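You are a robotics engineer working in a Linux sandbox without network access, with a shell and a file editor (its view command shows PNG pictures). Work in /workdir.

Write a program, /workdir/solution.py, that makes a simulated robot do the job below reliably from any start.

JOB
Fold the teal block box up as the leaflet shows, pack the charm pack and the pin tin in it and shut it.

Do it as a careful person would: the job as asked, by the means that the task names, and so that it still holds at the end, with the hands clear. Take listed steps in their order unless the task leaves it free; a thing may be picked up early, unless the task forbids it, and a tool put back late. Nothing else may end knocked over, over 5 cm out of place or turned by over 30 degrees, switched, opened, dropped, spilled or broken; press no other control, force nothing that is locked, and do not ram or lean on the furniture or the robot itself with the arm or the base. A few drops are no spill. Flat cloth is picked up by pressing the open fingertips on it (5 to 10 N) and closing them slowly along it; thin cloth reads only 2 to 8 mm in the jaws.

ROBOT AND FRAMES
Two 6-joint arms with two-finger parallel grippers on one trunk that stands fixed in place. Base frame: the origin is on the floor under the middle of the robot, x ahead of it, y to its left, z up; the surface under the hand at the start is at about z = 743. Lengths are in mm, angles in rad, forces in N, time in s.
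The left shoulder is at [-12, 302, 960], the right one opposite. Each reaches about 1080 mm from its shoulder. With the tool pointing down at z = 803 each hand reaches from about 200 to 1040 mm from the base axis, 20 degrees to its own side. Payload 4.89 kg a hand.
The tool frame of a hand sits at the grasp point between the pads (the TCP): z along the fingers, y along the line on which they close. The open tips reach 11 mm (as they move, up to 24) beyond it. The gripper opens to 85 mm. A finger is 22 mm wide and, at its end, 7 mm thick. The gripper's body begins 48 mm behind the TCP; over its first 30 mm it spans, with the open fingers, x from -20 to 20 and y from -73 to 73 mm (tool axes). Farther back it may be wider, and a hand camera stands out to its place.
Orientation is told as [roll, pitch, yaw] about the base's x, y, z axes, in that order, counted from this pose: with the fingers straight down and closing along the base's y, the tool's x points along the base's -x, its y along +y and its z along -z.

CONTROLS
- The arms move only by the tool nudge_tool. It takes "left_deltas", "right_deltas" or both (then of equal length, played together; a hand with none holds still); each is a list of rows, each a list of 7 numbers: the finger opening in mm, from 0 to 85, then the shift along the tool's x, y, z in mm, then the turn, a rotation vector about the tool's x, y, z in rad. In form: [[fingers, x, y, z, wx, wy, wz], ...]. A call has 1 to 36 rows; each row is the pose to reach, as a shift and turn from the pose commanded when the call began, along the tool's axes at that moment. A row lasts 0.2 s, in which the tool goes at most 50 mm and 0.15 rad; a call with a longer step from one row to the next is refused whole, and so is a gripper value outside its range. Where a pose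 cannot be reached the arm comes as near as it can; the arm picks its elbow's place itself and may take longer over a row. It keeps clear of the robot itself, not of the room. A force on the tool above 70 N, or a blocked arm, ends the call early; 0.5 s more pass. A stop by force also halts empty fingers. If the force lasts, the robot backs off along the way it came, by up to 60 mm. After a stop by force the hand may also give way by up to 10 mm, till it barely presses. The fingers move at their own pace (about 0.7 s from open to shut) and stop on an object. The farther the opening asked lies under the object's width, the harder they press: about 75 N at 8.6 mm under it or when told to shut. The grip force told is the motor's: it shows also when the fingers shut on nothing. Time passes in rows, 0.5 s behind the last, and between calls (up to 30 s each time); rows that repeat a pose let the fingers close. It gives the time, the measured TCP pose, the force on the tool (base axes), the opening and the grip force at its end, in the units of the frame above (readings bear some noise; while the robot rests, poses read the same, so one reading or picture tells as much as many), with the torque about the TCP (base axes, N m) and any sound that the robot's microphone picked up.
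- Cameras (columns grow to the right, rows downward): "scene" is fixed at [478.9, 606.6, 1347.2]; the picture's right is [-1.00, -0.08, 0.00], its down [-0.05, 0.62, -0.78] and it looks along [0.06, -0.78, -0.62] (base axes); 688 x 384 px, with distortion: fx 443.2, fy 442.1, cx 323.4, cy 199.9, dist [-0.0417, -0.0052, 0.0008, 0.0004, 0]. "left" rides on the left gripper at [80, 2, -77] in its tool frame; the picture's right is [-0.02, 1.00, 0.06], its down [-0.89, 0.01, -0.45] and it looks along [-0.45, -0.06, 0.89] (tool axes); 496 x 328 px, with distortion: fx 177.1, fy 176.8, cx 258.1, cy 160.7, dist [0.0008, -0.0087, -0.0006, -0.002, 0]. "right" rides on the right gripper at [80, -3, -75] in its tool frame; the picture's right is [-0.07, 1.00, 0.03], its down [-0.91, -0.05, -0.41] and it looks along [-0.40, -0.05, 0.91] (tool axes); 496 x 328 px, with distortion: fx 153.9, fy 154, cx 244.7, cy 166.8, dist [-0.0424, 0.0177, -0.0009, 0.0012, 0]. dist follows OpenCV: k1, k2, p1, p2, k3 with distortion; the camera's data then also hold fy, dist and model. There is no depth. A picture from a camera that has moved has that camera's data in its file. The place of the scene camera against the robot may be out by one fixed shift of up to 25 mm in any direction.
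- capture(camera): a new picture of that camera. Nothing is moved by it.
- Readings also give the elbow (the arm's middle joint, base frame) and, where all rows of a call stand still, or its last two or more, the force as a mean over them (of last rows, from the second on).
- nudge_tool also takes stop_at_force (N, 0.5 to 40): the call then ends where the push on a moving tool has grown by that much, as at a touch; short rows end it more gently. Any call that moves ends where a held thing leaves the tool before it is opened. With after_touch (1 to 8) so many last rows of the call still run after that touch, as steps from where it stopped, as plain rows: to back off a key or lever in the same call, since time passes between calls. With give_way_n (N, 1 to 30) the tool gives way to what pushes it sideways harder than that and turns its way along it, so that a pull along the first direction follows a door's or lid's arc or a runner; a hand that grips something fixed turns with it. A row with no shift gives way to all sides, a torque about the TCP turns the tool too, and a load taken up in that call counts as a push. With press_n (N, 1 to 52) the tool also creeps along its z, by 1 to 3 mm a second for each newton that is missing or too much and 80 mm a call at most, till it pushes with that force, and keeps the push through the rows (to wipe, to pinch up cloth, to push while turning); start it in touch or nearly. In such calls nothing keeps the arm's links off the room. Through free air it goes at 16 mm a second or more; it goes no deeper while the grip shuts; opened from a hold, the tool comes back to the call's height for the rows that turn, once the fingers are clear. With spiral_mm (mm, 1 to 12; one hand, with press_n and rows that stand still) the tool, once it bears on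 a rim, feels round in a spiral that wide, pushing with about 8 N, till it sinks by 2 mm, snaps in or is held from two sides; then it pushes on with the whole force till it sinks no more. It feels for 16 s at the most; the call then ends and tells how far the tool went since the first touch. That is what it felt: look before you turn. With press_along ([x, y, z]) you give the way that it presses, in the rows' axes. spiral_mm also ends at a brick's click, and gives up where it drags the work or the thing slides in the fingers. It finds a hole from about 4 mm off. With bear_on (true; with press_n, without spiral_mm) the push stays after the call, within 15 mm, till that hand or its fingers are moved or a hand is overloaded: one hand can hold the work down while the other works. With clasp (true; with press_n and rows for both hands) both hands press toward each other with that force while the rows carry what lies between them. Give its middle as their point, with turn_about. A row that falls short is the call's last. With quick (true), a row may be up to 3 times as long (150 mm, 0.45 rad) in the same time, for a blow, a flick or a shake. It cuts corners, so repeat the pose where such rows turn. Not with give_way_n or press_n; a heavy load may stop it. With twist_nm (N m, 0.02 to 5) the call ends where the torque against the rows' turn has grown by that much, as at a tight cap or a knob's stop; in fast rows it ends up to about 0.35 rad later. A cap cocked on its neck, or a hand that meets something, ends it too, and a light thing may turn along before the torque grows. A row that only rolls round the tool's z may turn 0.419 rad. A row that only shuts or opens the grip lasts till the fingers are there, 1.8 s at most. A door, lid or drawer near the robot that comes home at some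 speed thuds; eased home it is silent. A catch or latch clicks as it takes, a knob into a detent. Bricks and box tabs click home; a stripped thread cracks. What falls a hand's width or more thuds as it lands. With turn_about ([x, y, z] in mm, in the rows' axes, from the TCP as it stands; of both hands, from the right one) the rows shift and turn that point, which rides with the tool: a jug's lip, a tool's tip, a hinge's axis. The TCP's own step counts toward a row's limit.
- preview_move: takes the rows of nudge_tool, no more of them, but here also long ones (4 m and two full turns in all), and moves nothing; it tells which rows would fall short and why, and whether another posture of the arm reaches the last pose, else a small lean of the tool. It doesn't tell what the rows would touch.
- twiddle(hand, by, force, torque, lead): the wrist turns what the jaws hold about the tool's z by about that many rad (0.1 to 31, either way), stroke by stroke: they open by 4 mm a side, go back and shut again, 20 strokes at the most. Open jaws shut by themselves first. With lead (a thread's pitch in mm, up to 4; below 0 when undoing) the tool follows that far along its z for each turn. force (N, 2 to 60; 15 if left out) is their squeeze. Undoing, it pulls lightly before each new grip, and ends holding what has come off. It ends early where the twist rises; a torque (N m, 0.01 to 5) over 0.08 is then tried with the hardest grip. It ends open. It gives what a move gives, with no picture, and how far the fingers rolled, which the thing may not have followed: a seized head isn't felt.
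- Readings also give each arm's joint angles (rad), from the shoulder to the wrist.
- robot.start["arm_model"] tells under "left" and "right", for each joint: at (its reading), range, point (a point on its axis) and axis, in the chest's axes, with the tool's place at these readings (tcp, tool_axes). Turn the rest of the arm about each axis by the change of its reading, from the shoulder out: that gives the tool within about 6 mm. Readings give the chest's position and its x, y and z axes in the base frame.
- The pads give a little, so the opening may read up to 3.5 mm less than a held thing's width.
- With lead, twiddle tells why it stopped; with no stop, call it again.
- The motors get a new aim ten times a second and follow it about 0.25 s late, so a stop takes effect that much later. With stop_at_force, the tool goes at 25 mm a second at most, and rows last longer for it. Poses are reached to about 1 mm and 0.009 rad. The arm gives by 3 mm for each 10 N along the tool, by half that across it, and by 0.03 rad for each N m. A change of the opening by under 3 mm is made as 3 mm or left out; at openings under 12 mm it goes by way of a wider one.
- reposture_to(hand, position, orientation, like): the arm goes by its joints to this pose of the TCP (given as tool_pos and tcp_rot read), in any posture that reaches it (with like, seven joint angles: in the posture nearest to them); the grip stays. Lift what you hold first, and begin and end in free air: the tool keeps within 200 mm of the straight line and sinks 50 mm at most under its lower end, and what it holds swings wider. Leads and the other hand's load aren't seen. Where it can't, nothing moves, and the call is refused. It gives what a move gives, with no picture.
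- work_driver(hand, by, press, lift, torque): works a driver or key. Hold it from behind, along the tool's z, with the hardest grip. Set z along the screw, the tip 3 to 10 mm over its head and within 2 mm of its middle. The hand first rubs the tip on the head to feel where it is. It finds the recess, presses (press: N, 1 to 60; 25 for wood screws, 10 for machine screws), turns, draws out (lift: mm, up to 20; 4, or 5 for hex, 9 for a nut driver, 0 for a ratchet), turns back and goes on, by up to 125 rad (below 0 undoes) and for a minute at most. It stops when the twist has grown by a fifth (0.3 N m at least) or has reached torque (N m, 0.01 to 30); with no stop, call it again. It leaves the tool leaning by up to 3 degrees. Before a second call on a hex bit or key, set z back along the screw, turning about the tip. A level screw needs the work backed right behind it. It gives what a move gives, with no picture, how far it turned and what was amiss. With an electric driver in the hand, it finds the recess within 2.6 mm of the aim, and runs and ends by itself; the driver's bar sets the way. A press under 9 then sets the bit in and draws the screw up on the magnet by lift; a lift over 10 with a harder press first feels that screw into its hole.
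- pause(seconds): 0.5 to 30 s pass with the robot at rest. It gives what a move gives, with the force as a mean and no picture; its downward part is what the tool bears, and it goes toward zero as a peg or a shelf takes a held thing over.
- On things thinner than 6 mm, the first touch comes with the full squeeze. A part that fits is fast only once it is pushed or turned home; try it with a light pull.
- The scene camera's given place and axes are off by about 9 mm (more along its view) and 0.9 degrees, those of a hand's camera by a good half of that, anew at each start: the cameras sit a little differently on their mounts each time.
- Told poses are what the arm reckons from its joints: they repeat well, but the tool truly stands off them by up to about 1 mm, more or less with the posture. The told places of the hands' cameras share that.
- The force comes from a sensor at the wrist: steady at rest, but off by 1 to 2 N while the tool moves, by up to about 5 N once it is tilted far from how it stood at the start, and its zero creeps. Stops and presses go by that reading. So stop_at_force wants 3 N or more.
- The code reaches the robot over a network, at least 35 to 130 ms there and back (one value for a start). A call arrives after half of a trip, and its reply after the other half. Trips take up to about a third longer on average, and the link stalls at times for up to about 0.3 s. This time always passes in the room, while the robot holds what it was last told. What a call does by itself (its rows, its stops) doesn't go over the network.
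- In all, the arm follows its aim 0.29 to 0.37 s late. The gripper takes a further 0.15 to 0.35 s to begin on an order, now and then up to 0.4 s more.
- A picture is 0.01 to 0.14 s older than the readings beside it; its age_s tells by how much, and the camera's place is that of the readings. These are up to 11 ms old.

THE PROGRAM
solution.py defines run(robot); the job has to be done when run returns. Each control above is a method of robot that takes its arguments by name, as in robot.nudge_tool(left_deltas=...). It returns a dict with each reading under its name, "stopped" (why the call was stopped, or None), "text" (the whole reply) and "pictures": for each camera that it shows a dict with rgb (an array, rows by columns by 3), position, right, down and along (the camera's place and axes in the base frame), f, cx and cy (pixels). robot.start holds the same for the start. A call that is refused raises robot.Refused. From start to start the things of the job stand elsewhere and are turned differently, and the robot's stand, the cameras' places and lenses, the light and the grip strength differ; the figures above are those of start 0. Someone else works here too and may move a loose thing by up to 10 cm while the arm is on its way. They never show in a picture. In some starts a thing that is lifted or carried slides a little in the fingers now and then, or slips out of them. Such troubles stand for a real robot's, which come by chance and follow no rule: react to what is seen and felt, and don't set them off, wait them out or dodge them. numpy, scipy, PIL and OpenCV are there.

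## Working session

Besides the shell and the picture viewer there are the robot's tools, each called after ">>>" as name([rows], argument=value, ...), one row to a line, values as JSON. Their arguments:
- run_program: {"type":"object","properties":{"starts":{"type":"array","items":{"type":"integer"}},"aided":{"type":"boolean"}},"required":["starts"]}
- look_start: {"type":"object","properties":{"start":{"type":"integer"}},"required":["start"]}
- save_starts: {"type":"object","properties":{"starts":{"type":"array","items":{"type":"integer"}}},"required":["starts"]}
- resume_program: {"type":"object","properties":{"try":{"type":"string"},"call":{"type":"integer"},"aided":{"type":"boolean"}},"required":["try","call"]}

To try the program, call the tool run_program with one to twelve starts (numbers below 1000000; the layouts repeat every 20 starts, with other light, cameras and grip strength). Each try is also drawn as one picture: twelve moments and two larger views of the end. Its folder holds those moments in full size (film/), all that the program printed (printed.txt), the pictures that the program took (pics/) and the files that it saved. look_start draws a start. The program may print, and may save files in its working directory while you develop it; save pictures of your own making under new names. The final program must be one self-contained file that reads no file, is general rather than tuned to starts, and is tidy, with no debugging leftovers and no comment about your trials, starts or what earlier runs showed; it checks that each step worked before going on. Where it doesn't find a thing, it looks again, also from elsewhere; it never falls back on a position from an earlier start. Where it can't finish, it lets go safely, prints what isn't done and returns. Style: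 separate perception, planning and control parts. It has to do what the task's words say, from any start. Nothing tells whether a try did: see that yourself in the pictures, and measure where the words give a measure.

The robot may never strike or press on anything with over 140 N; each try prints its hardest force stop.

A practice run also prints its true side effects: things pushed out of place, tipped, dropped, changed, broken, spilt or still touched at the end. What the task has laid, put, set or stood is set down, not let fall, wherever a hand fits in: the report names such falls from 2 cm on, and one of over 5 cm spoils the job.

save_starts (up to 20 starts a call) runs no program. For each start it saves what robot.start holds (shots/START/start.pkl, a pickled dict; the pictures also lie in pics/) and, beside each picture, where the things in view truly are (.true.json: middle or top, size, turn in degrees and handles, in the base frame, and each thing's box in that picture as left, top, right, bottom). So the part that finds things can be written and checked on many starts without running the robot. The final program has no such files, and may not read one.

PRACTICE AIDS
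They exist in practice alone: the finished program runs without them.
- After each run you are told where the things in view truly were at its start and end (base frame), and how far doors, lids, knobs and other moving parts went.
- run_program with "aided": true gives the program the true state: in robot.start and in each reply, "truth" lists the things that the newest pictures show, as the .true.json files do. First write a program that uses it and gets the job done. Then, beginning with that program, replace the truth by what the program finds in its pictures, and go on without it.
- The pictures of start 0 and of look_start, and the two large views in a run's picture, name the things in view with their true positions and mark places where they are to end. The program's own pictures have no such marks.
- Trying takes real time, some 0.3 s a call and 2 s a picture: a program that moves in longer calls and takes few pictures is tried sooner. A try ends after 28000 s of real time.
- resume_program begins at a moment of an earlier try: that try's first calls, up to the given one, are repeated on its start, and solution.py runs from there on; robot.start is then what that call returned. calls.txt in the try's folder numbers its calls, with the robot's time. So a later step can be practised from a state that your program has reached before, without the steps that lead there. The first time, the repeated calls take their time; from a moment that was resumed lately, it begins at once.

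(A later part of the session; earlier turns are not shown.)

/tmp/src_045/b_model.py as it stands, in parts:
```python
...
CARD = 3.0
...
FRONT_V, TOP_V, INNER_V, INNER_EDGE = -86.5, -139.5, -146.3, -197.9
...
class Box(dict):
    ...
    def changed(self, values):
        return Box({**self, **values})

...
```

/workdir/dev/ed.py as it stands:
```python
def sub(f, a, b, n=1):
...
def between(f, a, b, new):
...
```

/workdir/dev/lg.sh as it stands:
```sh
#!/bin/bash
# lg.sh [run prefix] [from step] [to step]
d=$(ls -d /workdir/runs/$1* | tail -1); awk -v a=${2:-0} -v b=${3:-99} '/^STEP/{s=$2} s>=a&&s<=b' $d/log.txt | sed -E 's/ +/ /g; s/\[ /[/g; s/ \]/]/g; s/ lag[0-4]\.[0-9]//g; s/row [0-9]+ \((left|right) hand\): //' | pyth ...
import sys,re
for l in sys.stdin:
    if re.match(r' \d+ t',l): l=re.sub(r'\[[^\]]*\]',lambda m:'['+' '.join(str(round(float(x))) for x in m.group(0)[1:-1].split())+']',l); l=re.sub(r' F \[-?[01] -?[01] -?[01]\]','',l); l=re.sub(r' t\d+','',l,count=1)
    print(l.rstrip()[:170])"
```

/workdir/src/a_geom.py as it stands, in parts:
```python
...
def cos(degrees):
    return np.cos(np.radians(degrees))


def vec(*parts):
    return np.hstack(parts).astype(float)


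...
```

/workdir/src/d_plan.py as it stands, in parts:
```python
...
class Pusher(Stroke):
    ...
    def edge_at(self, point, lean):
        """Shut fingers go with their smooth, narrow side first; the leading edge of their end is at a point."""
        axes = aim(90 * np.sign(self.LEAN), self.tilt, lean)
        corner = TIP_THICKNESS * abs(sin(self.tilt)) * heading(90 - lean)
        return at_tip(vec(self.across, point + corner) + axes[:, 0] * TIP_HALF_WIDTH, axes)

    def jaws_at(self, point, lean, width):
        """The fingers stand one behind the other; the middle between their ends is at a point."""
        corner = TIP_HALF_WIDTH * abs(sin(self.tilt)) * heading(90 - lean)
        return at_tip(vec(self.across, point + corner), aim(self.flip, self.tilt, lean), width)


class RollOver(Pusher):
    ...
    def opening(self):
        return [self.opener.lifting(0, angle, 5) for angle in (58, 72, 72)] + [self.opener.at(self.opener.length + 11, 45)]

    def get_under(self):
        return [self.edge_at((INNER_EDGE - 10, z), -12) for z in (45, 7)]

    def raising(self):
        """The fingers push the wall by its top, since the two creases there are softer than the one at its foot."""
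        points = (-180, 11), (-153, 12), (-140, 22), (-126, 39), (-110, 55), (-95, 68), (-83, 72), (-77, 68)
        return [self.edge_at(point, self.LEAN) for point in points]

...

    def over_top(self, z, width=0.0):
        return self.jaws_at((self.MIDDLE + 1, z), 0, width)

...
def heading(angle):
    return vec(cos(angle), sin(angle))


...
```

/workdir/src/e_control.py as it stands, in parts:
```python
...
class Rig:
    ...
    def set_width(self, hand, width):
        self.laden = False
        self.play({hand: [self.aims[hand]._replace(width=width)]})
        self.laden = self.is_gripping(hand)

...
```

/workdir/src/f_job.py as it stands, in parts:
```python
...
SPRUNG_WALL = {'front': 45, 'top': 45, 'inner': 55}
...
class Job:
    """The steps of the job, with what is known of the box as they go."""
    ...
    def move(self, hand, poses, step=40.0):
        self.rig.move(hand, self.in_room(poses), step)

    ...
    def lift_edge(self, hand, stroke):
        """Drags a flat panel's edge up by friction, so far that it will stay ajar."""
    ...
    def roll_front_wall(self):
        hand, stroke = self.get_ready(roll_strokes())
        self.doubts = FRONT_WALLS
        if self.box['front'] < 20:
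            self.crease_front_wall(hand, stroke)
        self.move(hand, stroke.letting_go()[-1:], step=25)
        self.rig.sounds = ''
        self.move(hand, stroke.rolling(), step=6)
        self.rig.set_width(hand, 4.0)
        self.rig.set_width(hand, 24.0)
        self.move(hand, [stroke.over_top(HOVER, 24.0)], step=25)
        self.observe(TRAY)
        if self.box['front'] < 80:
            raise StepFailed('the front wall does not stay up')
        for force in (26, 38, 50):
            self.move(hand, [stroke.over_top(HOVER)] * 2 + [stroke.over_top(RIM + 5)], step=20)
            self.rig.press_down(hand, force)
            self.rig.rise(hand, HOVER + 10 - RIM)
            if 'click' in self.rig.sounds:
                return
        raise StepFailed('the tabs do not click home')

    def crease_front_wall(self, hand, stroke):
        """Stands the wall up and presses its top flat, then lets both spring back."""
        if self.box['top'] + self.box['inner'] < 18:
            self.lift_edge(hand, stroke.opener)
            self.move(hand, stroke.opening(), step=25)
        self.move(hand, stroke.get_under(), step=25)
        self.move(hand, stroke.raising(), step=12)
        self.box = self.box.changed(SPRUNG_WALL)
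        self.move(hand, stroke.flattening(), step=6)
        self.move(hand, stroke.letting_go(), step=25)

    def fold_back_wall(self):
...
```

```bash
cd /workdir && cat src/a_geom.py src/b_model.py; dev/lg.sh 050_start0 7 7;  dev/lg.sh 050_start8 7 7; dev/lg.sh 049_start9 7 7
```

```text
"""Folds the teal block box, packs the charm pack and the pin tin into it and shuts it.

One hand pins the card to the board while the other folds. Card springs back by about half,
so panels that must stand by themselves are creased far beyond a right angle; the lid's flap is
left springy, because its friction is what keeps the lid shut.

Parts: geometry, models of the box and the arms, perception, planning, control, the job.
Lengths are in mm, forces in N, and angles in degrees except those of the arm's joints.
"""
import re
from collections import namedtuple
from contextlib import suppress
from functools import cached_property, partial
from itertools import product

import cv2
import numpy as np
from scipy.linalg import block_diag
from scipy.spatial.distance import cdist
from scipy.spatial.transform import Rotation

HANDS = ('left', 'right')
CAMERAS = HANDS + ('scene',)
OTHER = {'left': 'right', 'right': 'left'}


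class StepFailed(Exception):
    """A step of the job could not be done."""


# ---------------------------------------------------------------------------------- geometry

UP = np.array([0.0, 0.0, 1.0])


def sin(degrees):
    return np.sin(np.radians(degrees))


def cos(degrees):
    return np.cos(np.radians(degrees))


def vec(*parts):
    return np.hstack(parts).astype(float)


def unit(v):
    return v / np.linalg.norm(v, axis=-1, keepdims=True)


def turn(degrees):
    """The rotation matrix of a rotation vector."""
    return cv2.Rodrigues(np.radians(np.asarray(degrees, float)))[0]


def turn_between(a, b):
    """The rotation vector (rad, in the axes of a) that takes the axes a to the axes b."""
    return Rotation.from_matrix(a.T @ b).as_rotvec()


class Frame(namedtuple('Frame', 'origin axes')):
    """A rigid placement; calling it maps its own coordinates to its parent's."""

    def __call__(self, points):
        return self.origin + np.asarray(points, float) @ self.axes.T

    def local(self, points):
        return (np.asarray(points, float) - self.origin) @ self.axes

    def then(self, child):
        return Frame(self(child.origin), self.axes @ child.axes)


SQUARE = np.array([(1.0, 1.0), (1.0, -1.0), (-1.0, -1.0), (-1.0, 1.0)])
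CIRCLE = np.array([(cos(angle), sin(angle)) for angle in range(0, 360, 15)])


# ---------------------------------------------------------------------------------- the box
# Box frame: the origin is under the middle of the bottom, u runs across, v toward the lid, z up.

CARD = 3.0
SIDE_U, SIDE_EDGE = 81.5, 135.2
EAR_V = 83.1
FRONT_V, TOP_V, INNER_V, INNER_EDGE = -86.5, -139.5, -146.3, -197.9
BACK_V, LID_V, FLAP_V, FLAP_EDGE = 86.5, 139.6, 302.7, 346.5
WING_U, WING_EDGE = 77.0, 122.0
WALL = LID_V - BACK_V
LID = FLAP_V - LID_V
RIM = WALL + CARD

BOARD_HALF = vec(163, 378)
BOARD_REACH = 480.0

Panel = namedtuple('Panel', 'parent hinge outward outline')


def make_panels():
    """The panels of the flat blank, each after the one it is hinged to."""
    def mirrored(*half):
        return list(half) + [(-u, v) for u, v in reversed(half)]

    panels = {
        'bottom': (None, (0, 0), (0, 1), mirrored((SIDE_U, FRONT_V), (SIDE_U, BACK_V))),
        'front': ('bottom', (0, FRONT_V), (0, -1), mirrored((82.5, TOP_V), (82.5, FRONT_V))),
        'top': ('front', (0, TOP_V), (0, -1), mirrored((80, INNER_V), (80, TOP_V))),
        'inner': ('top', (0, INNER_V), (0, -1),
                  mirrored((27, INNER_EDGE), (29, INNER_EDGE - CARD), (61, INNER_EDGE - CARD),
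                           (63, INNER_EDGE), (76.7, INNER_EDGE), (79, INNER_V))),
        'back': ('bottom', (0, BACK_V), (0, 1), mirrored((82.5, BACK_V), (82.5, LID_V))),
        'lid': ('back', (0, LID_V), (0, 1), mirrored((WING_U, LID_V), (WING_U, FLAP_V))),
        'flap': ('lid', (0, FLAP_V), (0, 1), mirrored((72, FLAP_V), (60.4, FLAP_EDGE)))}
    ear = np.array([(85, EAR_V), (133.4, EAR_V), (133.4, 123), (123.6, 143), (85, 143)])
    wing = np.array([(WING_U, 145), (87, 149.5), (100, 160), (112, 175.5), (WING_EDGE, 196),
                     (WING_EDGE, 278.4), (WING_U, 295.7)])
    side = np.array([(SIDE_U, -EAR_V), (SIDE_EDGE, -EAR_V), (SIDE_EDGE, EAR_V), (SIDE_U, EAR_V)])
    for su in (-1, 1):
        panels['side', su] = ('bottom', (su * SIDE_U, 0), (su, 0), side * (su, 1))
        panels['wing', su] = ('lid', (su * WING_U, 0), (su, 0), wing * (su, 1))
        for sv in (-1, 1):
            panels['ear', su, sv] = (('side', su), (0, sv * EAR_V), (0, sv), ear * (su, sv))
    return {name: Panel(parent, vec(hinge, CARD / 2), vec(outward, 0), np.array(outline, float))
            for name, (parent, hinge, outward, outline) in panels.items()}


def outline_samples(outline, pitch=7.0):
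    """Points along an outline, clear of its corners, and the outward direction at each."""
    points, normals = [], []
    for a, b in zip(outline, np.roll(outline, -1, axis=0)):
        count = int(np.linalg.norm(b - a) / pitch)
        normal = unit(vec((b - a)[1], (a - b)[0]))
        normal *= np.sign(normal @ (a - outline.mean(0)))
        points += [a + (b - a) * (k + 0.5) / count for k in range(count)]
        normals += [normal] * count
    return np.array(points), np.array(normals)


def surface_samples(outline, pitch=9.0):
    """Points that cover the area of an outline."""
    low, high = outline.min(0), outline.max(0)
    grid = product(*(np.linspace(a, b, int((b - a) / pitch) + 2) for a, b in zip(low, high)))
    return np.array([p for p in grid if cv2.pointPolygonTest(np.float32(outline), p, True) > -1])


def at_height(points, z):
    return np.c_[points, np.full(len(points), z)]


PANELS = make_panels()
EDGES = {name: outline_samples(panel.outline) for name, panel in PANELS.items()}
SURFACES = {name: surface_samples(panel.outline) for name, panel in PANELS.items()}

TRAY = {'front': 90, 'top': 87, 'inner': 92, ('side', -1): 90, ('side', 1): 90}


def folding(name, angle):
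    """The turn of a panel about its crease."""
    _, hinge, outward, _ = PANELS[name]
    axes = turn(vec(outward[1], -outward[0], 0) * angle)
    return Frame(hinge - axes @ hinge, axes)


class Box(dict):
    """The state of the box: its place (x, y, z, yaw) and the angle of each panel's crease.

    While the lid is pinned to the board (on_lid), a bent back crease tips the tray up instead.
    """

    @classmethod
    def flat(cls, x, y, z, yaw):
        return cls({name: 0.0 for name in PANELS}, x=x, y=y, z=z, yaw=yaw, on_lid=False)

    def changed(self, values):
        return Box({**self, **values})

    def frame(self):
        return Frame(vec(self['x'], self['y'], self['z']), turn(UP * self['yaw']))

    def holds(self, point):
        return bool(np.abs(self.frame().local(point)[:2]).max() < SIDE_U)

    def placements(self):
        """For each panel, the frame that takes it from the flat blank to the room."""
        frames = {None: self.frame().then(folding('back', -self['back'] * self['on_lid']))}
        for name, panel in PANELS.items():
            frames[name] = frames[panel.parent].then(folding(name, self[name]))
        return frames

    def raised_points(self):
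        """Points in the room on those parts of the card that stand up from the board."""
        frames = self.placements()
        points = np.vstack([frames[name](at_height(SURFACES[name], CARD / 2)) for name in PANELS])
        return points[points[:, 2] > self['z'] + 12]


# ---------------------------------------------------------------------------------- the items

Kind = namedtuple('Kind', 'name size height')
PACK, TIN = Kind('charm pack', 57.0, 21.0), Kind('pin tin', 52.0, 24.0)


class Item(namedtuple('Item', 'kind foot yaw')):
    """A thing to be packed, with the middle of its underside in the room."""

    def balls(self):
        radius = self.kind.height / 2
        rim = CIRCLE if self.kind is TIN else CIRCLE / np.abs(CIRCLE).max(1, keepdims=True)
        centres = at_height(rim * (self.kind.size / 2 + 2 - radius), radius)
        return at_height(Frame(self.foot, turn(UP * self.yaw))(centres), radius)


# ---------------------------------------------------------------------------------- the arms

TOOL_AT_ZERO = np.diag([-1.0, 1.0, -1.0])
TIP_HALF_WIDTH, TIP_THICKNESS, FINGER_THICKNESS = 11.0, 6.0, 12.5
OPEN = 85.0

Pose = namedtuple('Pose', 'origin axes width')


def tip_length(width):
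    """How far the fingertips reach beyond the TCP at this opening."""
    return np.sqrt(57.5 ** 2 - (width / 2 - 5.7) ** 2) - 33


def tip_of(pose):
    return pose.origin + pose.axes[:, 2] * tip_length(pose.width)


def hand_balls(pose, with_camera=True):
    """Balls (x, y, z, radius) that cover a hand."""
    tip, half = tip_length(pose.width), pose.width / 2
    side = [(0, half + 4, tip - 11, 12), (0, half + 6, tip - 27, 13), (0, 0.75 * half + 16, tip - 45, 18),
            (0, 0.4 * half + 32, tip - 62, 19), (0, 0.2 * half + 44, -58, 20), (0, 14, -52, 22),
            (-42, 12, -101, 26)]
    middle = [(0, 0, -90, 40), (0, 0, -125, 40)]
    if with_camera:
        side.append((84, 10, -98, 29))
        middle.append((50, 0, -115, 22))
    balls = np.array(side + [(x, -y, z, r) for x, y, z, r in side] + middle, float)
    return np.c_[Frame(*pose[:2])(balls[:, :3]), balls[:, 3]]


class Arm:
    """The kinematics of one arm, elbow up. The left arm is worked out as a mirrored right one."""

    REAL_JOINTS = [0, 1, 3, 4, 5, 6]

    def __init__(self, start, hand):
        model = start['arm_model'][hand]
        base, shoulder, elbow, wrist, knee, flange = np.array(model['point'])[self.REAL_JOINTS]
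        across, along = unit(shoulder - base), unit(vec(model['axis'][-1]))
        centre = flange + along * ((knee - flange) @ along)
        self.limits = np.array(model['range'])[self.REAL_JOINTS]
        self.mirror = vec(1, -np.sign(base[1]), 1)
        self.base = base + start['chest position']
        self.shoulder_offset, self.forearm_offset, self.wrist_offset = (
            (point - base) @ across for point in (shoulder, wrist, centre))
        self.upper = np.linalg.norm(np.cross(elbow - shoulder, across))
        self.fore = np.linalg.norm(wrist - elbow)
        self.link = np.linalg.norm(centre - knee)
        self.tool = np.linalg.norm(model['tcp'] - centre)

    def solve(self, origin, along):
        """Joint angles 1 to 5, the arm's skeleton, and the tool's x with joint 6 at zero."""
        along = along * self.mirror
        centre = (origin - self.base) * self.mirror - self.tool * along
        q1 = np.arctan2(centre[1], centre[0]) - np.arcsin(min(1, self.wrist_offset / np.hypot(*centre[:2])))
        ahead, across = vec(np.cos(q1), np.sin(q1), 0), vec(-np.sin(q1), np.cos(q1), 0)
        q5 = np.arccos(along @ across)
        pitch = np.arctan2(-along[2], along @ ahead)
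        link = np.sin(pitch) * ahead + np.cos(pitch) * UP
        knee = centre - self.link * link
        span = (knee @ ahead) ** 2 + knee[2] ** 2
        q3 = np.arccos(np.clip((span - self.upper ** 2 - self.fore ** 2) / (2 * self.upper * self.fore), -1, 1))
        q2 = (np.arctan2(knee @ ahead, knee[2])
              - np.arctan2(self.fore * np.sin(q3), self.upper + self.fore * np.cos(q3)))
        elbow = self.upper * (np.sin(q2) * ahead + np.cos(q2) * UP)
        wrist = knee - (self.wrist_offset - self.forearm_offset) * across
        bones = [(self.shoulder_offset * across, elbow + self.shoulder_offset * across, 62),
                 (elbow + (self.shoulder_offset + 20) * across, elbow + self.forearm_offset * across, 62),
                 (elbow + self.forearm_offset * across, wrist, 46),
                 (wrist - 22 * across, knee, 46),
                 (knee - 22 * link, centre, 46),
                 (centre - 28 * along, centre + 85 * along, 44)]
        bones = [(self.base + a * self.mirror, self.base + b * self.mirror, r) for a, b, r in bones]
        return vec(q1, q2, q3, q2 + q3 + np.pi / 2 - pitch, q5), bones, -link * self.mirror

    def roll(self, pose):
        """How far the last joint is turned from the middle of its range, about the tool's z."""
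        zero = self.solve(pose.origin, pose.axes[:, 2])[2]
        return np.arctan2(-zero @ pose.axes[:, 1], zero @ pose.axes[:, 0])

    def rolled(self, origin, along, roll):
        """The tool's axes when it points along a direction with the last joint turned by roll."""
        x = turn(along * np.degrees(roll)) @ self.solve(origin, along)[2]
        return np.c_[x, np.cross(along, x), along]

    def reaches(self, pose, margin=1.0):
        """Whether a pose lies well within the joints' ranges, with the elbow still bent."""
        joints = vec(self.solve(pose.origin, pose.axes[:, 2])[0], self.roll(pose))
        return bool(np.all(joints > self.limits[:, 0] + margin * vec(0.1, 0.1, 0.32, 0.1, 0.1, 0.15))
                    and np.all(joints < self.limits[:, 1] - margin * 0.15))

    def balls(self, pose, with_camera=True):
        """Balls (x, y, z, radius) that cover the arm and its hand."""
        parts = [hand_balls(pose, with_camera)]
        for a, b, radius in self.solve(pose.origin, pose.axes[:, 2])[1]:
            centres = np.linspace(a, b, int(np.linalg.norm(b - a) / (0.8 * radius)) + 2)
            parts.append(np.c_[centres, np.full(len(centres), radius)])
        return np.vstack(parts)


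STEP 7 roll the front wall over and lock it call 131
 132 l4 [2 17 96] lag21.3
 133 l14 [-1 15 106] r14 [0 -209 99]
 match 0.83 cpu 0.2
 OBS 136 err [0.3 -0. -0.] -0.1 lbe 95/88 rbe 83/88 rfe 93/89
 137 l5 [-1 15 9]
 138 l4 [0 15 5] F [-8 8 38]
 139 l4 [0 14 5] F [-5 3 44]
 140 r5 [0 -210 4]
 141 r8 [0 -210 0] F [1 0 2] FELT
 142 r3 [0 -204 0] F [-3 -7 3]
 143 r1 [0 -203 0] F [0 -12 2]
 144 r1 [0 -203 0] lag5.2 F [-1 -14 2]
 145 r2 [0 -189 35] lag5.4 F [-1 -13 6] wt=15 iw=27
 146 r5 [0 -215 45] wt=1
 147 r14 [0 -218 4]
 148 r16 [0 -88 66] F [-1 -1 7] fw=79 wt=7 iw=70
 149 r7 [1 -83 61] lag13.0 F [-8 -3 31] fw=81 wt=14 iw=87
 150 r18 [0 -181 63] F [0 2 0] w39.5/40 g0 fw=42 wt=3 iw=48
 151 r1 [0 -180 63] F [0 2 0] w39.5/40 g0
 152 r29 [0 -83 13] w12.7/13 g0 fw=90 wt=90 iw=89 lfe=90 click, click the held thing left the tool
 153 r1 [0 -82 13] w12.7/13 g0
 154 r1 [0 -84 13] F [3 -2 0] w9.7/4 g36
 155 r1 [0 -83 13] w24.3/24 g0 wt=88 iw=91
 156 r4 [0 -82 100] w24.3/24 g0
 match 0.87 cpu 0.2
 OBS 159 err [2.9 -0.1 -0.] -0.0 lbe 97/88 rbe 82/88
 160 r4 [-1 -82 61]
 161 r4 [0 -82 55] lag5.7 F [-6 2 26]
 162 r3 [0 -82 99] lag10.4
END err [2.3 0. -0.] -0.0 lbe 97/88 rbe 82/88
STEP 7 roll the front wall over and lock it call 128
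 129 r4 [4 14 95] lag24.1
 130 l14 [1 -209 100] r14 [0 16 106]
 match 0.93 cpu 0.2
 OBS 133 err [-0.5 -0.2 0.1] 0.1
 134 r5 [-1 16 9]
 135 r4 [-1 16 6] F [13 3 38]
 136 r4 [-1 16 6] F [5 -1 44]
 137 l5 [0 -210 4]
 138 l8 [1 -210 0] FELT
 139 l3 [0 -203 0] F [2 -4 3]
 140 l1 [0 -202 0] F [2 -13 3]
 141 l1 [0 -202 0] lag5.2 F [2 -15 3]
 142 l2 [0 -189 34] lag5.5 F [3 -14 7] wt=15 iw=25
 143 l5 [0 -215 44] wt=1 iw=24
 144 l14 [0 -219 5]
 145 l16 [0 -88 65] F [0 -3 4] fw=80 wt=8 iw=67
 146 l7 [-1 -82 61] lag13.4 F [6 -3 32] fw=84 wt=16 iw=82
 147 l18 [-1 -180 63] w40.1/40 g0 fw=42 wt=4 iw=46
 148 l1 [-1 -180 63] w40.1/40 g0
 149 l29 [-1 -76 31] lag18.9 F [5 17 37] w29.5/13 g73 fw=91 wt=45 iw=128 lfe=90
 150 l1 [-1 -77 31] lag18.8 F [5 14 37] w26.4/4 g86 wt=58 iw=121
 151 l1 [-1 -80 31] lag18.4 w23.5/24 g0 wt=87 iw=92 click, click
 152 l4 [0 -83 100] w23.5/24 g0
 match 0.94 cpu 0.2
 OBS 155 err [-0.6 -1.3 0.1] 0.0
 156 l4 [0 -82 62]
 157 l4 [0 -82 56] lag5.6 F [6 0 25]
 158 l3 [0 -82 98] lag11.1
END err [-0.4 -1.3 0.1] 0.2
STEP 7 roll the front wall over and lock it call 146
 147 r14 [1 -209 100] ls=89 lbe=92 lfe=92 rs=90 rbe=90 rfe=89
 148 r5 [1 -210 4]
 149 r8 [0 -210 0] FELT
 150 r3 [1 -202 0] F [2 -2 2]
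 151 r1 [1 -202 0] F [0 -10 2]
 152 r1 [1 -201 0] lag5.3 F [2 -15 1]
 153 r2 [1 -189 34] lag6.0 F [-2 -15 7] wt=15 iw=26
 154 r5 [0 -215 45] wt=-0 iw=24
 155 r14 [0 -219 5]
 156 r2 [1 -190 6] F [0 -2 0] fw=3 wt=2 iw=28
 157 r3 [0 -162 9] lag7.0 F [-2 -20 6] fw=-0 wt=9 iw=57
 158 r2 [0 -149 17] F [0 -5 0] fw=24 wt=7 iw=39
 159 r2 [-1 -136 32] F [0 -2 -2] fw=44 wt=3 iw=27
 160 r2 [0 -120 47] F [-1 -2 -2] fw=66
 161 r2 [0 -105 60] F [-1 -2 0] fw=80
 162 r2 [0 -92 65] F [0 -2 0] fw=90
 163 r1 [0 -86 63] F [0 -7 4] wt=11 iw=42 rfe=91
 164 r1 [0 -83 62] lag5.0 F [-4 -8 14] wt=17 iw=48 lfe=104 rfe=104
 165 r2 [0 -81 60] lag7.2 F [-4 -2 22] wt=39 iw=42
 166 r2 [0 -81 56] lag7.5 F [-3 0 21] fw=88 wt=89 iw=27 lfe=90 rfe=90
 167 r1 [0 -81 56] lag7.5 F [-3 0 21]
 168 r18 [0 -179 63] w40.3/40 g0 fw=49 wt=47
 169 r1 [1 -180 63] w40.3/40 g0
 170 r10 [0 -120 63] w40.3/40 g0 fw=55 wt=48
 171 r9 [0 -73 55] F [1 -2 1] w40.8/40 g1 fw=84 wt=57 iw=31
 172 r2 [0 -70 45] w40.3/40 g0 wt=71 iw=36
 173 r4 [0 -72 24] F [0 1 2] w36.9/36 g1 fw=88 wt=87 iw=53
 174 r2 [0 -76 14] F [1 2 1] w26.8/27 g1 wt=94 iw=64
 175 r2 [0 -80 14] F [1 12 3] w16.9/13 g32 wt=77 iw=93
 176 r1 [0 -83 15] F [0 2 6] w9.1/4 g41 fw=90 wt=70 iw=110
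 177 r1 [0 -83 15] w23.9/24 g0 wt=72 iw=106
 178 r4 [-1 -82 100] w23.9/24 g0
 match 0.92 cpu 0.2
 OBS 181 err [0.2 -1.4 -0.8] 0.1 wt 87/73 iw 92/106 lbe 95/92 rbe 86/90 rfe 84/90
 182 r4 [0 -82 60]
 183 r4 [0 -81 55] lag5.7 F [-7 0 25] wt=88 iw=91 click, click
 184 r3 [0 -82 100] lag9.9
END err [0.2 -1.4 -0.8] 0.1 lbe 95/92 rbe 86/90 rfe 84/90
```

```bash
cd /workdir && cp -r src /tmp/src_050
cat > /tmp/e.py <<'E'
import sys; sys.path.insert(0,'dev')
from ed import *
between('src/d_plan.py','    def raising(self):','    def over_top(self, z, width=0.0):','''    def about_foot(self, arc):
        return [self.edge_at(vec(FRONT_V, CARD / 2) + radius * heading(180 - angle), self.LEAN) for angle, radius in arc]

    def raising(self):
        """The fingers push the wall close to its top, so that the inner crease does not take all of the bend."""
        return self.about_foot(((6, 94), (9.5, 60), (22, 61), (42, 61), (62, 62), (82, 65), (94, 68.5), (101, 66.7)))

    def raising_again(self):
        return self.about_foot(((33, 110), (33, 56), (55, 54), (75, 54), (86, 56), (93, 62), (100, 62)))

    def flattening(self):
        return [self.edge_at((-71, z), lean) for z, lean in ((62, self.LEAN), (55, -10), (48, 0), (48, 0))]

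    def letting_go(self):
        return [self.edge_at(point, -12) for point in ((-82, 73), (-165, 73))] + [self.jaws_at((-180, 63), -12, 56)]

    def rolling(self):
        """The inner finger sweeps over the wall and takes the inner wall down; the outer one backs the wall up."""
        path = [self.jaws_at((-120, 60), self.LEAN, 56)]
        for angle, radius, lean in ((-10, 44, -25), (20, 43, -22), (45, 42, -14), (65, 41, -6), (86, 40, 0)):
            inner = vec(-80, 55.5) + radius * heading(-angle) + CARD / 2 * heading(90 - angle)
            width = (inner[0] - FRONT_V + 2.5) / cos(lean)
            path.append(self.jaws_at(inner - width / 2 * heading(-lean), lean, width))
        return path

''')
sub('src/f_job.py','''        if self.box['front'] < 20:
            self.crease_front_wall(hand, stroke)
        self.move(hand, stroke.letting_go()[-1:], step=25)
''','''        self.crease_front_wall(hand, stroke)
''')
sub('src/f_job.py','''        self.rig.set_width(hand, 4.0)
''','''        self.rig.set_width(hand, 4.0)
        self.move(hand, [stroke.over_top(7, 4.0)])
''')
between('src/f_job.py',"        if self.box['top'] + self.box['inner'] < 18:","        self.box = self.box.changed(SPRUNG_WALL)",'''        if self.box['top'] + self.box['inner'] < 18:
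            self.lift_edge(hand, stroke.opener)
            self.move(hand, stroke.opening(), step=25)
        if self.box['front'] < 30:
            self.move(hand, stroke.get_under(), step=25)
            self.move(hand, stroke.raising(), step=12)
        else:
            self.move(hand, stroke.raising_again(), step=12)
''')
E
cat dev/ed.py; cat dev/build.py; cat dev/x_slow.py
```

```text
def sub(f, a, b, n=1):
    p='/workdir/src/'+f.split('/')[-1]; s=open(p).read(); assert s.count(a)==n, (f, a, s.count(a)); open(p,'w').write(s.replace(a,b))
def between(f, a, b, new):
    p='/workdir/src/'+f.split('/')[-1]; s=open(p).read(); assert s.count(a)==1, (f,a,s.count(a)); i=s.index(a); j=s.index(b,i+1) if b else len(s); open(p,'w').write(s[:i]+new+s[j:])
"""build.py [final] [last=N] [from=runs_folder:step] [extra=file] [nocp]"""
import sys, glob, pickle, base64
o=dict(a.split('=') if '=' in a else (a,1) for a in sys.argv[1:])
s=''.join(open(f).read() for f in sorted(glob.glob('/workdir/src/*.py')))
if 'final' not in o:
    res=None
    if 'from' in o:
        t,k=o['from'].split(':'); t=glob.glob(f'/workdir/runs/{t}*')[0]; st=pickle.load(open(t+'/states.pkl','rb'))['states'][int(k)]
        if 'call' in o: st['call']=int(o['call']); st['sync']=1
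        res=base64.b64encode(pickle.dumps(st)); print('resume',t.split('/')[-1],'call',st['call'])
    s+=open('/workdir/dev/dbg.py').read()+f"RESUME={res!r}\nLAST={o.get('last',99)}\nCHECKPOINTS={'nocp' not in o}\n"
    if 'extra' in o: s+=open('/workdir/dev/'+o['extra']).read()
compile(s,'solution.py','exec'); open('/workdir/solution.py','w').write(s)
# one call per waypoint, to see the angles
_mv = Job.move
def _slow(self, hand, poses, step=40.0):
    if step <= 12 and len(poses) > 3:
        for p in poses: _mv(self, hand, [p], step)
    else: _mv(self, hand, poses, step)
Job.move = _slow
TRIES = 1
```

```bash
cd /workdir && python3 /tmp/e.py && cat > dev/x_roll.py <<'E'
# raising in one go, the rest one call per waypoint
_mv = Job.move
def _slow(self, hand, poses, step=40.0):
    if step <= 6 and len(poses) > 3:
        for p in poses: _mv(self, hand, [p], step)
    else: _mv(self, hand, poses, step)
Job.move = _slow
TRIES = 2
E
python3 dev/build.py last=7 from=050_start12:7 extra=x_roll.py
```

```text
resume 050_start12 call 129
```

>>> resume_program(try="050_start12", call=129, aided=true)

```text
start 12: the program ran to its end; ended at 295 s after 56 calls; force stops 1, the hardest at 70 N; side effects: none; picture: runs/051_start12/film.png
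truly, at the start (base frame, mm): teal block box middle [402.0, -70.0, 749.0], turned 8.0 degrees; charm pack middle [370.0, -352.0, 758.0], turned 82.0 degrees; teal block box inside top [402.0, -68.0, 751.0], turned 8.0 degrees; pin tin middle [563.0, -297.0, 760.0], turned -71.0 degrees; teal block box right back ear middle [493.0, 57.0, 749.0], turned to 0.0 degrees (shut 90.0, open 0.0); teal block box right side middle [509.0, -54.0, 749.0], turned to -0.0 degrees (shut 90.0, open 0.0); block box leaflet middle [751.0, -106.0, 871.0], turned -86.0 degrees; teal block box right lid wing middle [467.0, 167.0, 749.0], turned to 0.0 degrees (shut 90.0, open 0.0); teal block box back wall middle [386.0, 42.0, 749.0], turned to -0.0 degrees (shut 90.0, open 0.0); teal block box right front ear middle [525.0, -166.0, 749.0], turned to -0.0 degrees (shut 90.0, open 0.0); purple-edged project board middle [418.0, -104.0, 743.0], turned -87.0 degrees; teal block box lid middle [371.0, 149.0, 749.0], turned to 0.0 degrees (shut 90.0, open 0.0); teal block box front wall middle [419.0, -182.0, 749.0], turned to -0.0 degrees (shut 90.0, open 0.0); teal block box left back ear middle [279.0, 26.0, 749.0], turned to 0.0 degrees (shut 90.0, open 0.0); teal block box wall top middle [423.0, -211.0, 749.0], turned to -0.0 degrees (shut 90.0, open 0.0); teal block box left side middle [295.0, -85.0, 749.0], turned to -0.0 degrees (shut 90.0, open 0.0)
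truly, at the end (base frame, mm): teal block box middle [399.0, -55.0, 749.0], turned 7.0 degrees; charm pack middle [370.0, -352.0, 758.0], turned 82.0 degrees; teal block box inside top [399.0, -54.0, 751.0], turned 7.0 degrees; pin tin middle [563.0, -297.0, 760.0], turned -71.0 degrees; teal block box inner wall middle [411.0, -147.0, 804.0], turned to 66.6 degrees (shut 90.0, open 0.0); teal block box wall top middle [414.0, -173.0, 795.0], turned to 47.0 degrees (shut 90.0, open 0.0); teal block box front wall middle [412.0, -158.0, 770.0], turned to 52.3 degrees (shut 90.0, open 0.0); teal block box left front ear middle [358.0, -146.0, 776.0], turned to 88.5 degrees (shut 90.0, open 0.0); teal block box right front ear middle [462.0, -132.0, 776.0], turned to 88.0 degrees (shut 90.0, open 0.0); teal block box left side middle [318.0, -66.0, 776.0], turned to 89.5 degrees (shut 90.0, open 0.0); teal block box right side middle [480.0, -45.0, 776.0], turned to 89.2 degrees (shut 90.0, open 0.0); teal block box left back ear middle [336.0, 17.0, 776.0], turned to 97.0 degrees (shut 90.0, open 0.0); teal block box right back ear middle [440.0, 35.0, 776.0], turned to 88.4 degrees (shut 90.0, open 0.0); purple-edged project board middle [418.0, -105.0, 743.0], turned -87.0 degrees; teal block box back wall middle [384.0, 57.0, 749.0], turned to 0.1 degrees (shut 90.0, open 0.0); teal block box lid middle [370.0, 164.0, 749.0], turned to -0.1 degrees (shut 90.0, open 0.0)
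truly, parts that move: teal block box right back ear turns from 90 (shut) to 0 (open) degrees: 0 at the start, -78.9 to 168 on the way, 88.4 at the end; teal block box right side turns from 90 (shut) to 0 (open) degrees: -0 at the start, -0 to 161.9 on the way, 89.2 at the end; teal block box right lid wing turns from 90 (shut) to 0 (open) degrees: 0 at the start, 0 to 0 on the way, 0 at the end; teal block box back wall turns from 90 (shut) to 0 (open) degrees: -0 at the start, -0 to 2.8 on the way, 0.1 at the end; teal block box right front ear turns from 90 (shut) to 0 (open) degrees: -0 at the start, -78.9 to 167.1 on the way, 88 at the end; teal block box lid turns from 90 (shut) to 0 (open) degrees: 0 at the start, -0.5 to 0 on the way, -0.1 at the end; teal block box front wall turns from 90 (shut) to 0 (open) degrees: -0 at the start, -0 to 91.2 on the way, 52.3 at the end; teal block box left back ear turns from 90 (shut) to 0 (open) degrees: 0 at the start, -78.8 to 167.3 on the way, 97 at the end
step 7 failed: the front wall does not stay up
step 7 failed: stopped in row 2 (left hand): the force on the tool passed its limit at 70 N (the readings are from 
GAVE UP roll the front wall over and lock it
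t=295 calls=185 real=163
```

```bash
cd /workdir && dev/lg.sh "" 7 7
```

```text
STEP 7 roll the front wall over and lock it call 130
 131 r14 [1 -208 101] ls=90 lbe=97 lfe=89 rs=90 rbe=89 rfe=97
 132 r5 [0 -209 5]
 133 r8 [1 -210 0] FELT
 134 r3 [0 -203 0] F [0 -6 3]
 135 r1 [0 -202 0] F [-1 -13 3]
 136 r2 [0 -188 35] F [0 -13 8] wt=15 iw=26
 137 r5 [0 -214 45] wt=2
 138 r14 [0 -218 5]
 139 r16 [0 -84 64] F [1 -1 5] fw=90 wt=9 iw=53
 140 r1 [0 -82 63] lag5.6 F [-3 -7 16] wt=13 lfe=102 rfe=103
 141 r2 [0 -81 62] lag8.8 F [-3 -2 25] wt=21 iw=60
 142 r2 [0 -80 57] lag9.4 F [-4 0 24] fw=86 wt=76 iw=37 lfe=89 rfe=96
 143 r1 [0 -80 56] lag7.9 F [-4 0 22] wt=88 iw=32 rfe=91
 144 r18 [0 -179 62] w56.5/56 g0 fw=49 wt=45
 145 r10 [0 -120 60] w56.5/56 g0 fw=58 wt=47 iw=35
 146 r10 [0 -63 53] F [2 -2 4] w56.5/57 g1 fw=88 iw=38
 147 r4 [0 -64 32] F [2 0 3] w53.6/54 g0 wt=66 iw=48
 148 r2 [0 -69 22] F [0 0 3] w41.8/41 g0 wt=77 iw=57
 149 r1 [0 -74 18] w28.1/28 g2 wt=81 iw=72 rfe=90
 150 r1 [1 -81 17] F [0 2 2] w14.4/13 g13 fw=89 wt=72 iw=100
 151 r1 [0 -84 17] F [2 -4 2] w9.4/4 g75 wt=70 iw=110
 152 r1 [0 -84 17] lag9.9 F [-4 -6 26] w9.4/4 g76
 153 r1 [0 -83 17] lag10.2 w23.8/24 g0
 154 r4 [1 -81 99] w23.8/24 g0 fw=51 wt=45 iw=63
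 match 0.92 cpu 0.4
 OBS 157 err [-0. 0.2 -0.7] -0.0 iw 55/63 lbe 91/97
FAILED the front wall does not stay up
 158 l4 [-1 16 91] lag18.6
 159 r2 [1 -82 110] w23.8/24 g0
 match 0.91 cpu 0.2
 OBS 162 err [0.1 -0.1 -0.7] 0.1 iw 55/63 lbe 91/97
 163 l6 [0 15 106] r6 [-1 -208 100]
 match 0.94 cpu 0.2
 OBS 166 err [0.7 0.8 -0.7] 0.1 wt 50/45 iw 58/63 lbe 91/97
 167 l5 [0 16 9]
 168 l4 [0 16 5] F [-7 7 40]
 169 l4 [0 16 5] F [-4 4 45]
 170 r24 [0 -86 60] F [0 -2 3] fw=89
 171 r1 [-1 -82 59] F [2 -5 4] fw=90 wt=56
 172 r2 [-1 -81 57] F [1 -1 11] wt=74
 173 r2 [0 -81 56] lag7.9 F [-1 -1 19] wt=86
 174 r1 [0 -81 56] lag7.9 F [-1 0 19]
 175 r18 [-1 -179 64] w56.2/56 g0 fw=52 wt=47
 176 r10 [-1 -120 61] w56.2/56 g0
 177 r10 [-1 -68 56] lag6.4 F [-3 -16 9] w57.6/57 g8 fw=91 wt=50 iw=58 lfe=110 rfe=109
 178 r4 [0 -73 40] lag11.4 F [-6 -32 19] w57.6/54 g27 wt=38 iw=73
 179 r2 [0 -77 33] lag13.8 F [1 -3 -2] w42.1/41 g15 wt=58 iw=101 bw=3 lfe=91 rfe=92 tilt3 the force on the tool passed its limit at 70 N (the readings
FAILED stopped in the force on the tool passed its limit at 70 N (the readings are from after the stop); the commanded pose is now the measured one
 180 l4 [1 18 107] fw=85 wt=50 iw=88 bw=-0 lfe=89 rfe=89 the held thing left the tool
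 181 l1 [0 16 107] fw=83 wt=52 iw=80
 182 r3 [0 -77 110] w42.1/41 g0 fw=52 wt=47 iw=67
 match 0.88 cpu 0.3
 OBS 185 err [0.7 0.2 -0.7] 0.2 wt 52/47 iw 61/67 lbe 91/97
END err [0.7 0.2 -0.7] 0.2 wt 52/47 iw 61/67 lbe 91/97
```

```bash
cd /workdir && cat dev/plan_all.sh; cat dev/plan*.py | head -70; cat dev/dbg.py | tail -50
```

```text
cd /workdir; (python3 dev/t3.py 0 1 2 3 4 5 6 7 8 9 > /tmp/a.txt & python3 dev/t3.py 10 11 12 13 14 15 16 17 18 19 > /tmp/b.txt; wait); cat /tmp/a.txt /tmp/b.txt | awk '{n=split($0,a,"|"); printf "%s %s %s; ", $1, $10, (($0 ~ /FAIL/)?$0:a[n])}'; echo
    else: o += [b.frame().origin, '%.1f' % b['yaw']]
    A = _angles(T)
    o += ['%s %.0f%s' % (_short(n), b[k], '/%.0f' % A[k] if k in A else '') for k, n in _NAMES.items() if (abs(b[k] - A[k]) > 3 if k in A else b[k] and not A)]
    for k, it in job.planner.items.items():
        if k.name in T and 'item' in tag: o += [k.name[:3], it.foot[:2] - T[k.name]['centre'][:2]]
    log(*o)
_track = track_box
def track_box(views, box, *a, **k):
    t = _time.process_time(); f = _track(views, box, *a, **k); log('   match %.2f cpu %.1f' % (f.match, _time.process_time() - t)); return f
_observe = Job.observe
def _obs(self, *a, **k):
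    _SEEN.append((self.rig.robot.n, dict(self.box), a, {x: y for x, y in self.rig.reply.items() if x not in ('pictures', 'truth', 'text')}, tuple(self.rig.mounts)))
    try: return _observe(self, *a, **k)
    finally: _report(self, '   OBS %d' % self.rig.robot.n); _TRUE[self.rig.robot.n] = self.rig.robot.T
Job.observe = _obs; _SEEN = []; _TRUE = {}
def _dump(j):
    return dict(box=dict(j.box), board=tuple(j.planner.board), items=[(k.name, it.foot, it.yaw) for k, it in j.planner.items.items()], pinning=j.pinning, packed=[k.name for k in j.packed], mounts=tuple(j.rig.mounts), aims={h: tuple(p) for h, p in j.rig.aims.items()},
                start={k: j.rig.robot.start[k] for k in ('arm_model', 'chest position')})
def run(robot):
    st = pickle.loads(base64.b64decode(RESUME)) if RESUME else None
    spy = Spy(robot, st['call'] if st else 0)
    if st: spy.start = {**st['start'], **robot.start}
    job = spy.job = Job(spy); states = {}
    if st:
        job.box = Box({'on_lid': False, **st['box']}); job.packed = [k for k in (PACK, TIN) if k.name in st.get('packed', ())]; job.planner.board = Frame(*st['board']); job.pinning = st['pinning']; job.rig.mounts = Mounts(*st['mounts']); job.rig.aims = {h: Pose(*p) for h, p in st['aims'].items()}
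        for n, f, y in st['items']: k = PACK if n == PACK.name else TIN; job.planner.items[k] = Item(k, f, y)
        if st.get('sync'): job.rig.aims = {h: job.rig.pose(h)._replace(width=job.rig.pose(h).width * (job.rig.pose(h).width > 4)) for h in HANDS}
    done = []; t0 = _time.time()
    try:
        for i, (name, step) in enumerate(job.steps()):
            if st and i < st['step']: continue
            if i and CHECKPOINTS:
                job.rig.reply = spy.pause(seconds=0.5); states[i] = dict(_dump(job), call=spy.n, step=i)
            if i > LAST: break
            log('STEP', i, name, 'call', spy.n)
            def logged(step=step):
                try: return step()
                except StepFailed as e: log('FAILED', e); print('step', i, 'failed:', str(e)[:100]); raise
            reason = attempt(job, logged); _report(job, 'END item' if i in (0, 12, 13) else 'END')
            if reason: print('GAVE UP', name); break
        else: print('ALL DONE')
    except Exception: print(traceback.format_exc()[-900:])
    finally:
        print('t=%.0f calls=%d real=%.0f' % (job.rig.reply['time_s'], spy.n, _time.time() - t0))
        open('log.txt', 'w').write('\n'.join(_LOG) + '\n'); pickle.dump(dict(states=states, seen=_SEEN, true=_TRUE, start=_dump(job)['start']), open('states.pkl', 'wb'))
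_look = Job.look_for
def _lk(self, kind, *a):
    it = _look(self, kind, *a); T = self.rig.robot.T.get(kind.name)
    log('   ITEM', kind.name, *([self.box.frame().local(it.foot), 'err', it.foot[:2] - T['centre'][:2], (it.yaw - T['yaw'] + 45) % 90 - 45] if it and T else [it and it.foot])); return it
Job.look_for = _lkcat: 'dev/plan*.py': No such file or directory
```

```bash
cd /workdir && cat dev/t3.py
```

```text
exec(open('/workdir/dev/env.py').read())
for s in [int(a) for a in sys.argv[1:]] or range(20):
    d,arms,box,P=setup(s); T,o,B=layout(s)
    for k in (PACK,TIN): P.items[k]=Item(k,vec(T[k.name]['centre'][:2],box['z']),T[k.name]['yaw'] or 0)
    poses={h:read_pose(d,h) for h in HANDS}; pinning=None; out=[]; rows=0; tmax=0
    def travel(goals):
        mv=P.routes(poses,goals,box); poses.update(goals); return sum(len(list(m.values())[0]) for m in mv)
    try:
        for roll in (-1.5,1.5): out.append('%d'%travel(P.lookouts(box.frame()((0,70,0)),roll)))
    except StepFailed as e: out.append('FAIL(%s)'%str(e)[:8])
    ops=[(lambda su=su:crease_strokes(('side',su),53.7,170,(0,-22,22,-42,42,-65,65)),{('side',su):88,('ear',su,1):-39,('ear',su,-1):-39}) for su in(-1,1)]
    ops+=[(lambda su=su,sv=sv:ear_strokes(('ear',su,sv),box),{('ear',su,sv):90}) for sv in(1,-1) for su in(-1,1)]
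    ops+=[(roll_strokes,{'front':90,'top':88,'inner':92,('side',1):89,('side',-1):89})]
    ops+=[(lambda:crease_strokes('flap',44,70,(0,-35,35)),{'flap':35}),(swing_strokes,{})]
    ops+=[(lambda su=su:crease_strokes(('wing',su),45,185,(255,215)),{('wing',su):92}) for su in(-1,1)]+[(lambda:crease_strokes('flap',44,100,(0,-35,35)),{'flap':55})]
    for strokes,after in ops:
        t0=time.time()
        try:
            pl=P.choose(box,strokes(),poses,pinning); fr=box.frame(); goals={pl.hand:placed(fr,pl.stroke.poses()[0])}
            if pl.pin is not None:
                if pinning: poses[pinning]=shifted(poses[pinning],UP*HOVER)
                goals[OTHER[pl.hand]]=shifted(placed(fr,pl.pin),UP*HOVER)
            n=travel(goals); rows+=n
            if pl.pin is not None: pinning=OTHER[pl.hand]; poses[pinning]=placed(fr,pl.pin)
            out.append('%s%s%.0f/%d'%(pl.hand[0].upper(),'*' if pl.pin is not None else '',pl.stroke.cost,n)+('(%d)'%pl.stroke.lever(fr.local(tip_of(poses[pinning]))) if pl.stroke.lever(fr.local(tip_of(poses[pinning])))>20 else ''))
        except StepFailed as e: out.append('FAIL(%s)'%str(e)[:8])
        box=box.changed(after); tmax=max(tmax,time.time()-t0)
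    poses={h:P.park(h) for h in HANDS}; t0=time.time()
    try:
        for k in sorted((PACK,TIN),key=lambda k:-P.choose_fetch(box,P.items[k],poses).cost):
            f=P.choose_fetch(box,P.items[k],poses); g=P.holding(P.items[k].foot,f.yaw,f.lean,k.size); travel({f.hand:shifted(g,UP*CARRY),OTHER[f.hand]:P.park(OTHER[f.hand])}); pl=placed(box.frame(),P.place_for(box,k,f.hand,f.lean,g)[1]); travel({f.hand:shifted(pl,UP*CARRY)}); tp=tip_of(pl); P.items[k]=Item(k,vec(tp[:2]-6*pl.axes[:2,2],box['z']+3),box['yaw'])
            out.append('| %s %s lean%.0f c%.1f %s'%(k.name[:3],f.hand[0],f.lean,f.cost,box.frame().local(tp)[:2].round()))
    except StepFailed as e: out.append('FAIL(%s)'%str(e)[:8])
    try:
        h,b,f=P.choose_pushers(box); travel({h:placed(box.frame(),b.poses()[0]),OTHER[h]:placed(box.frame(),f.poses()[0])}); out.append('| %s %d %d %d'%(h[0],b.across,b.tilt,f.tilt))
    except StepFailed as e: out.append('FAIL(%s)'%str(e)[:8])
    print(s,' '.join(out),'%.1fs %.1fs'%(tmax,time.time()-t0))
```

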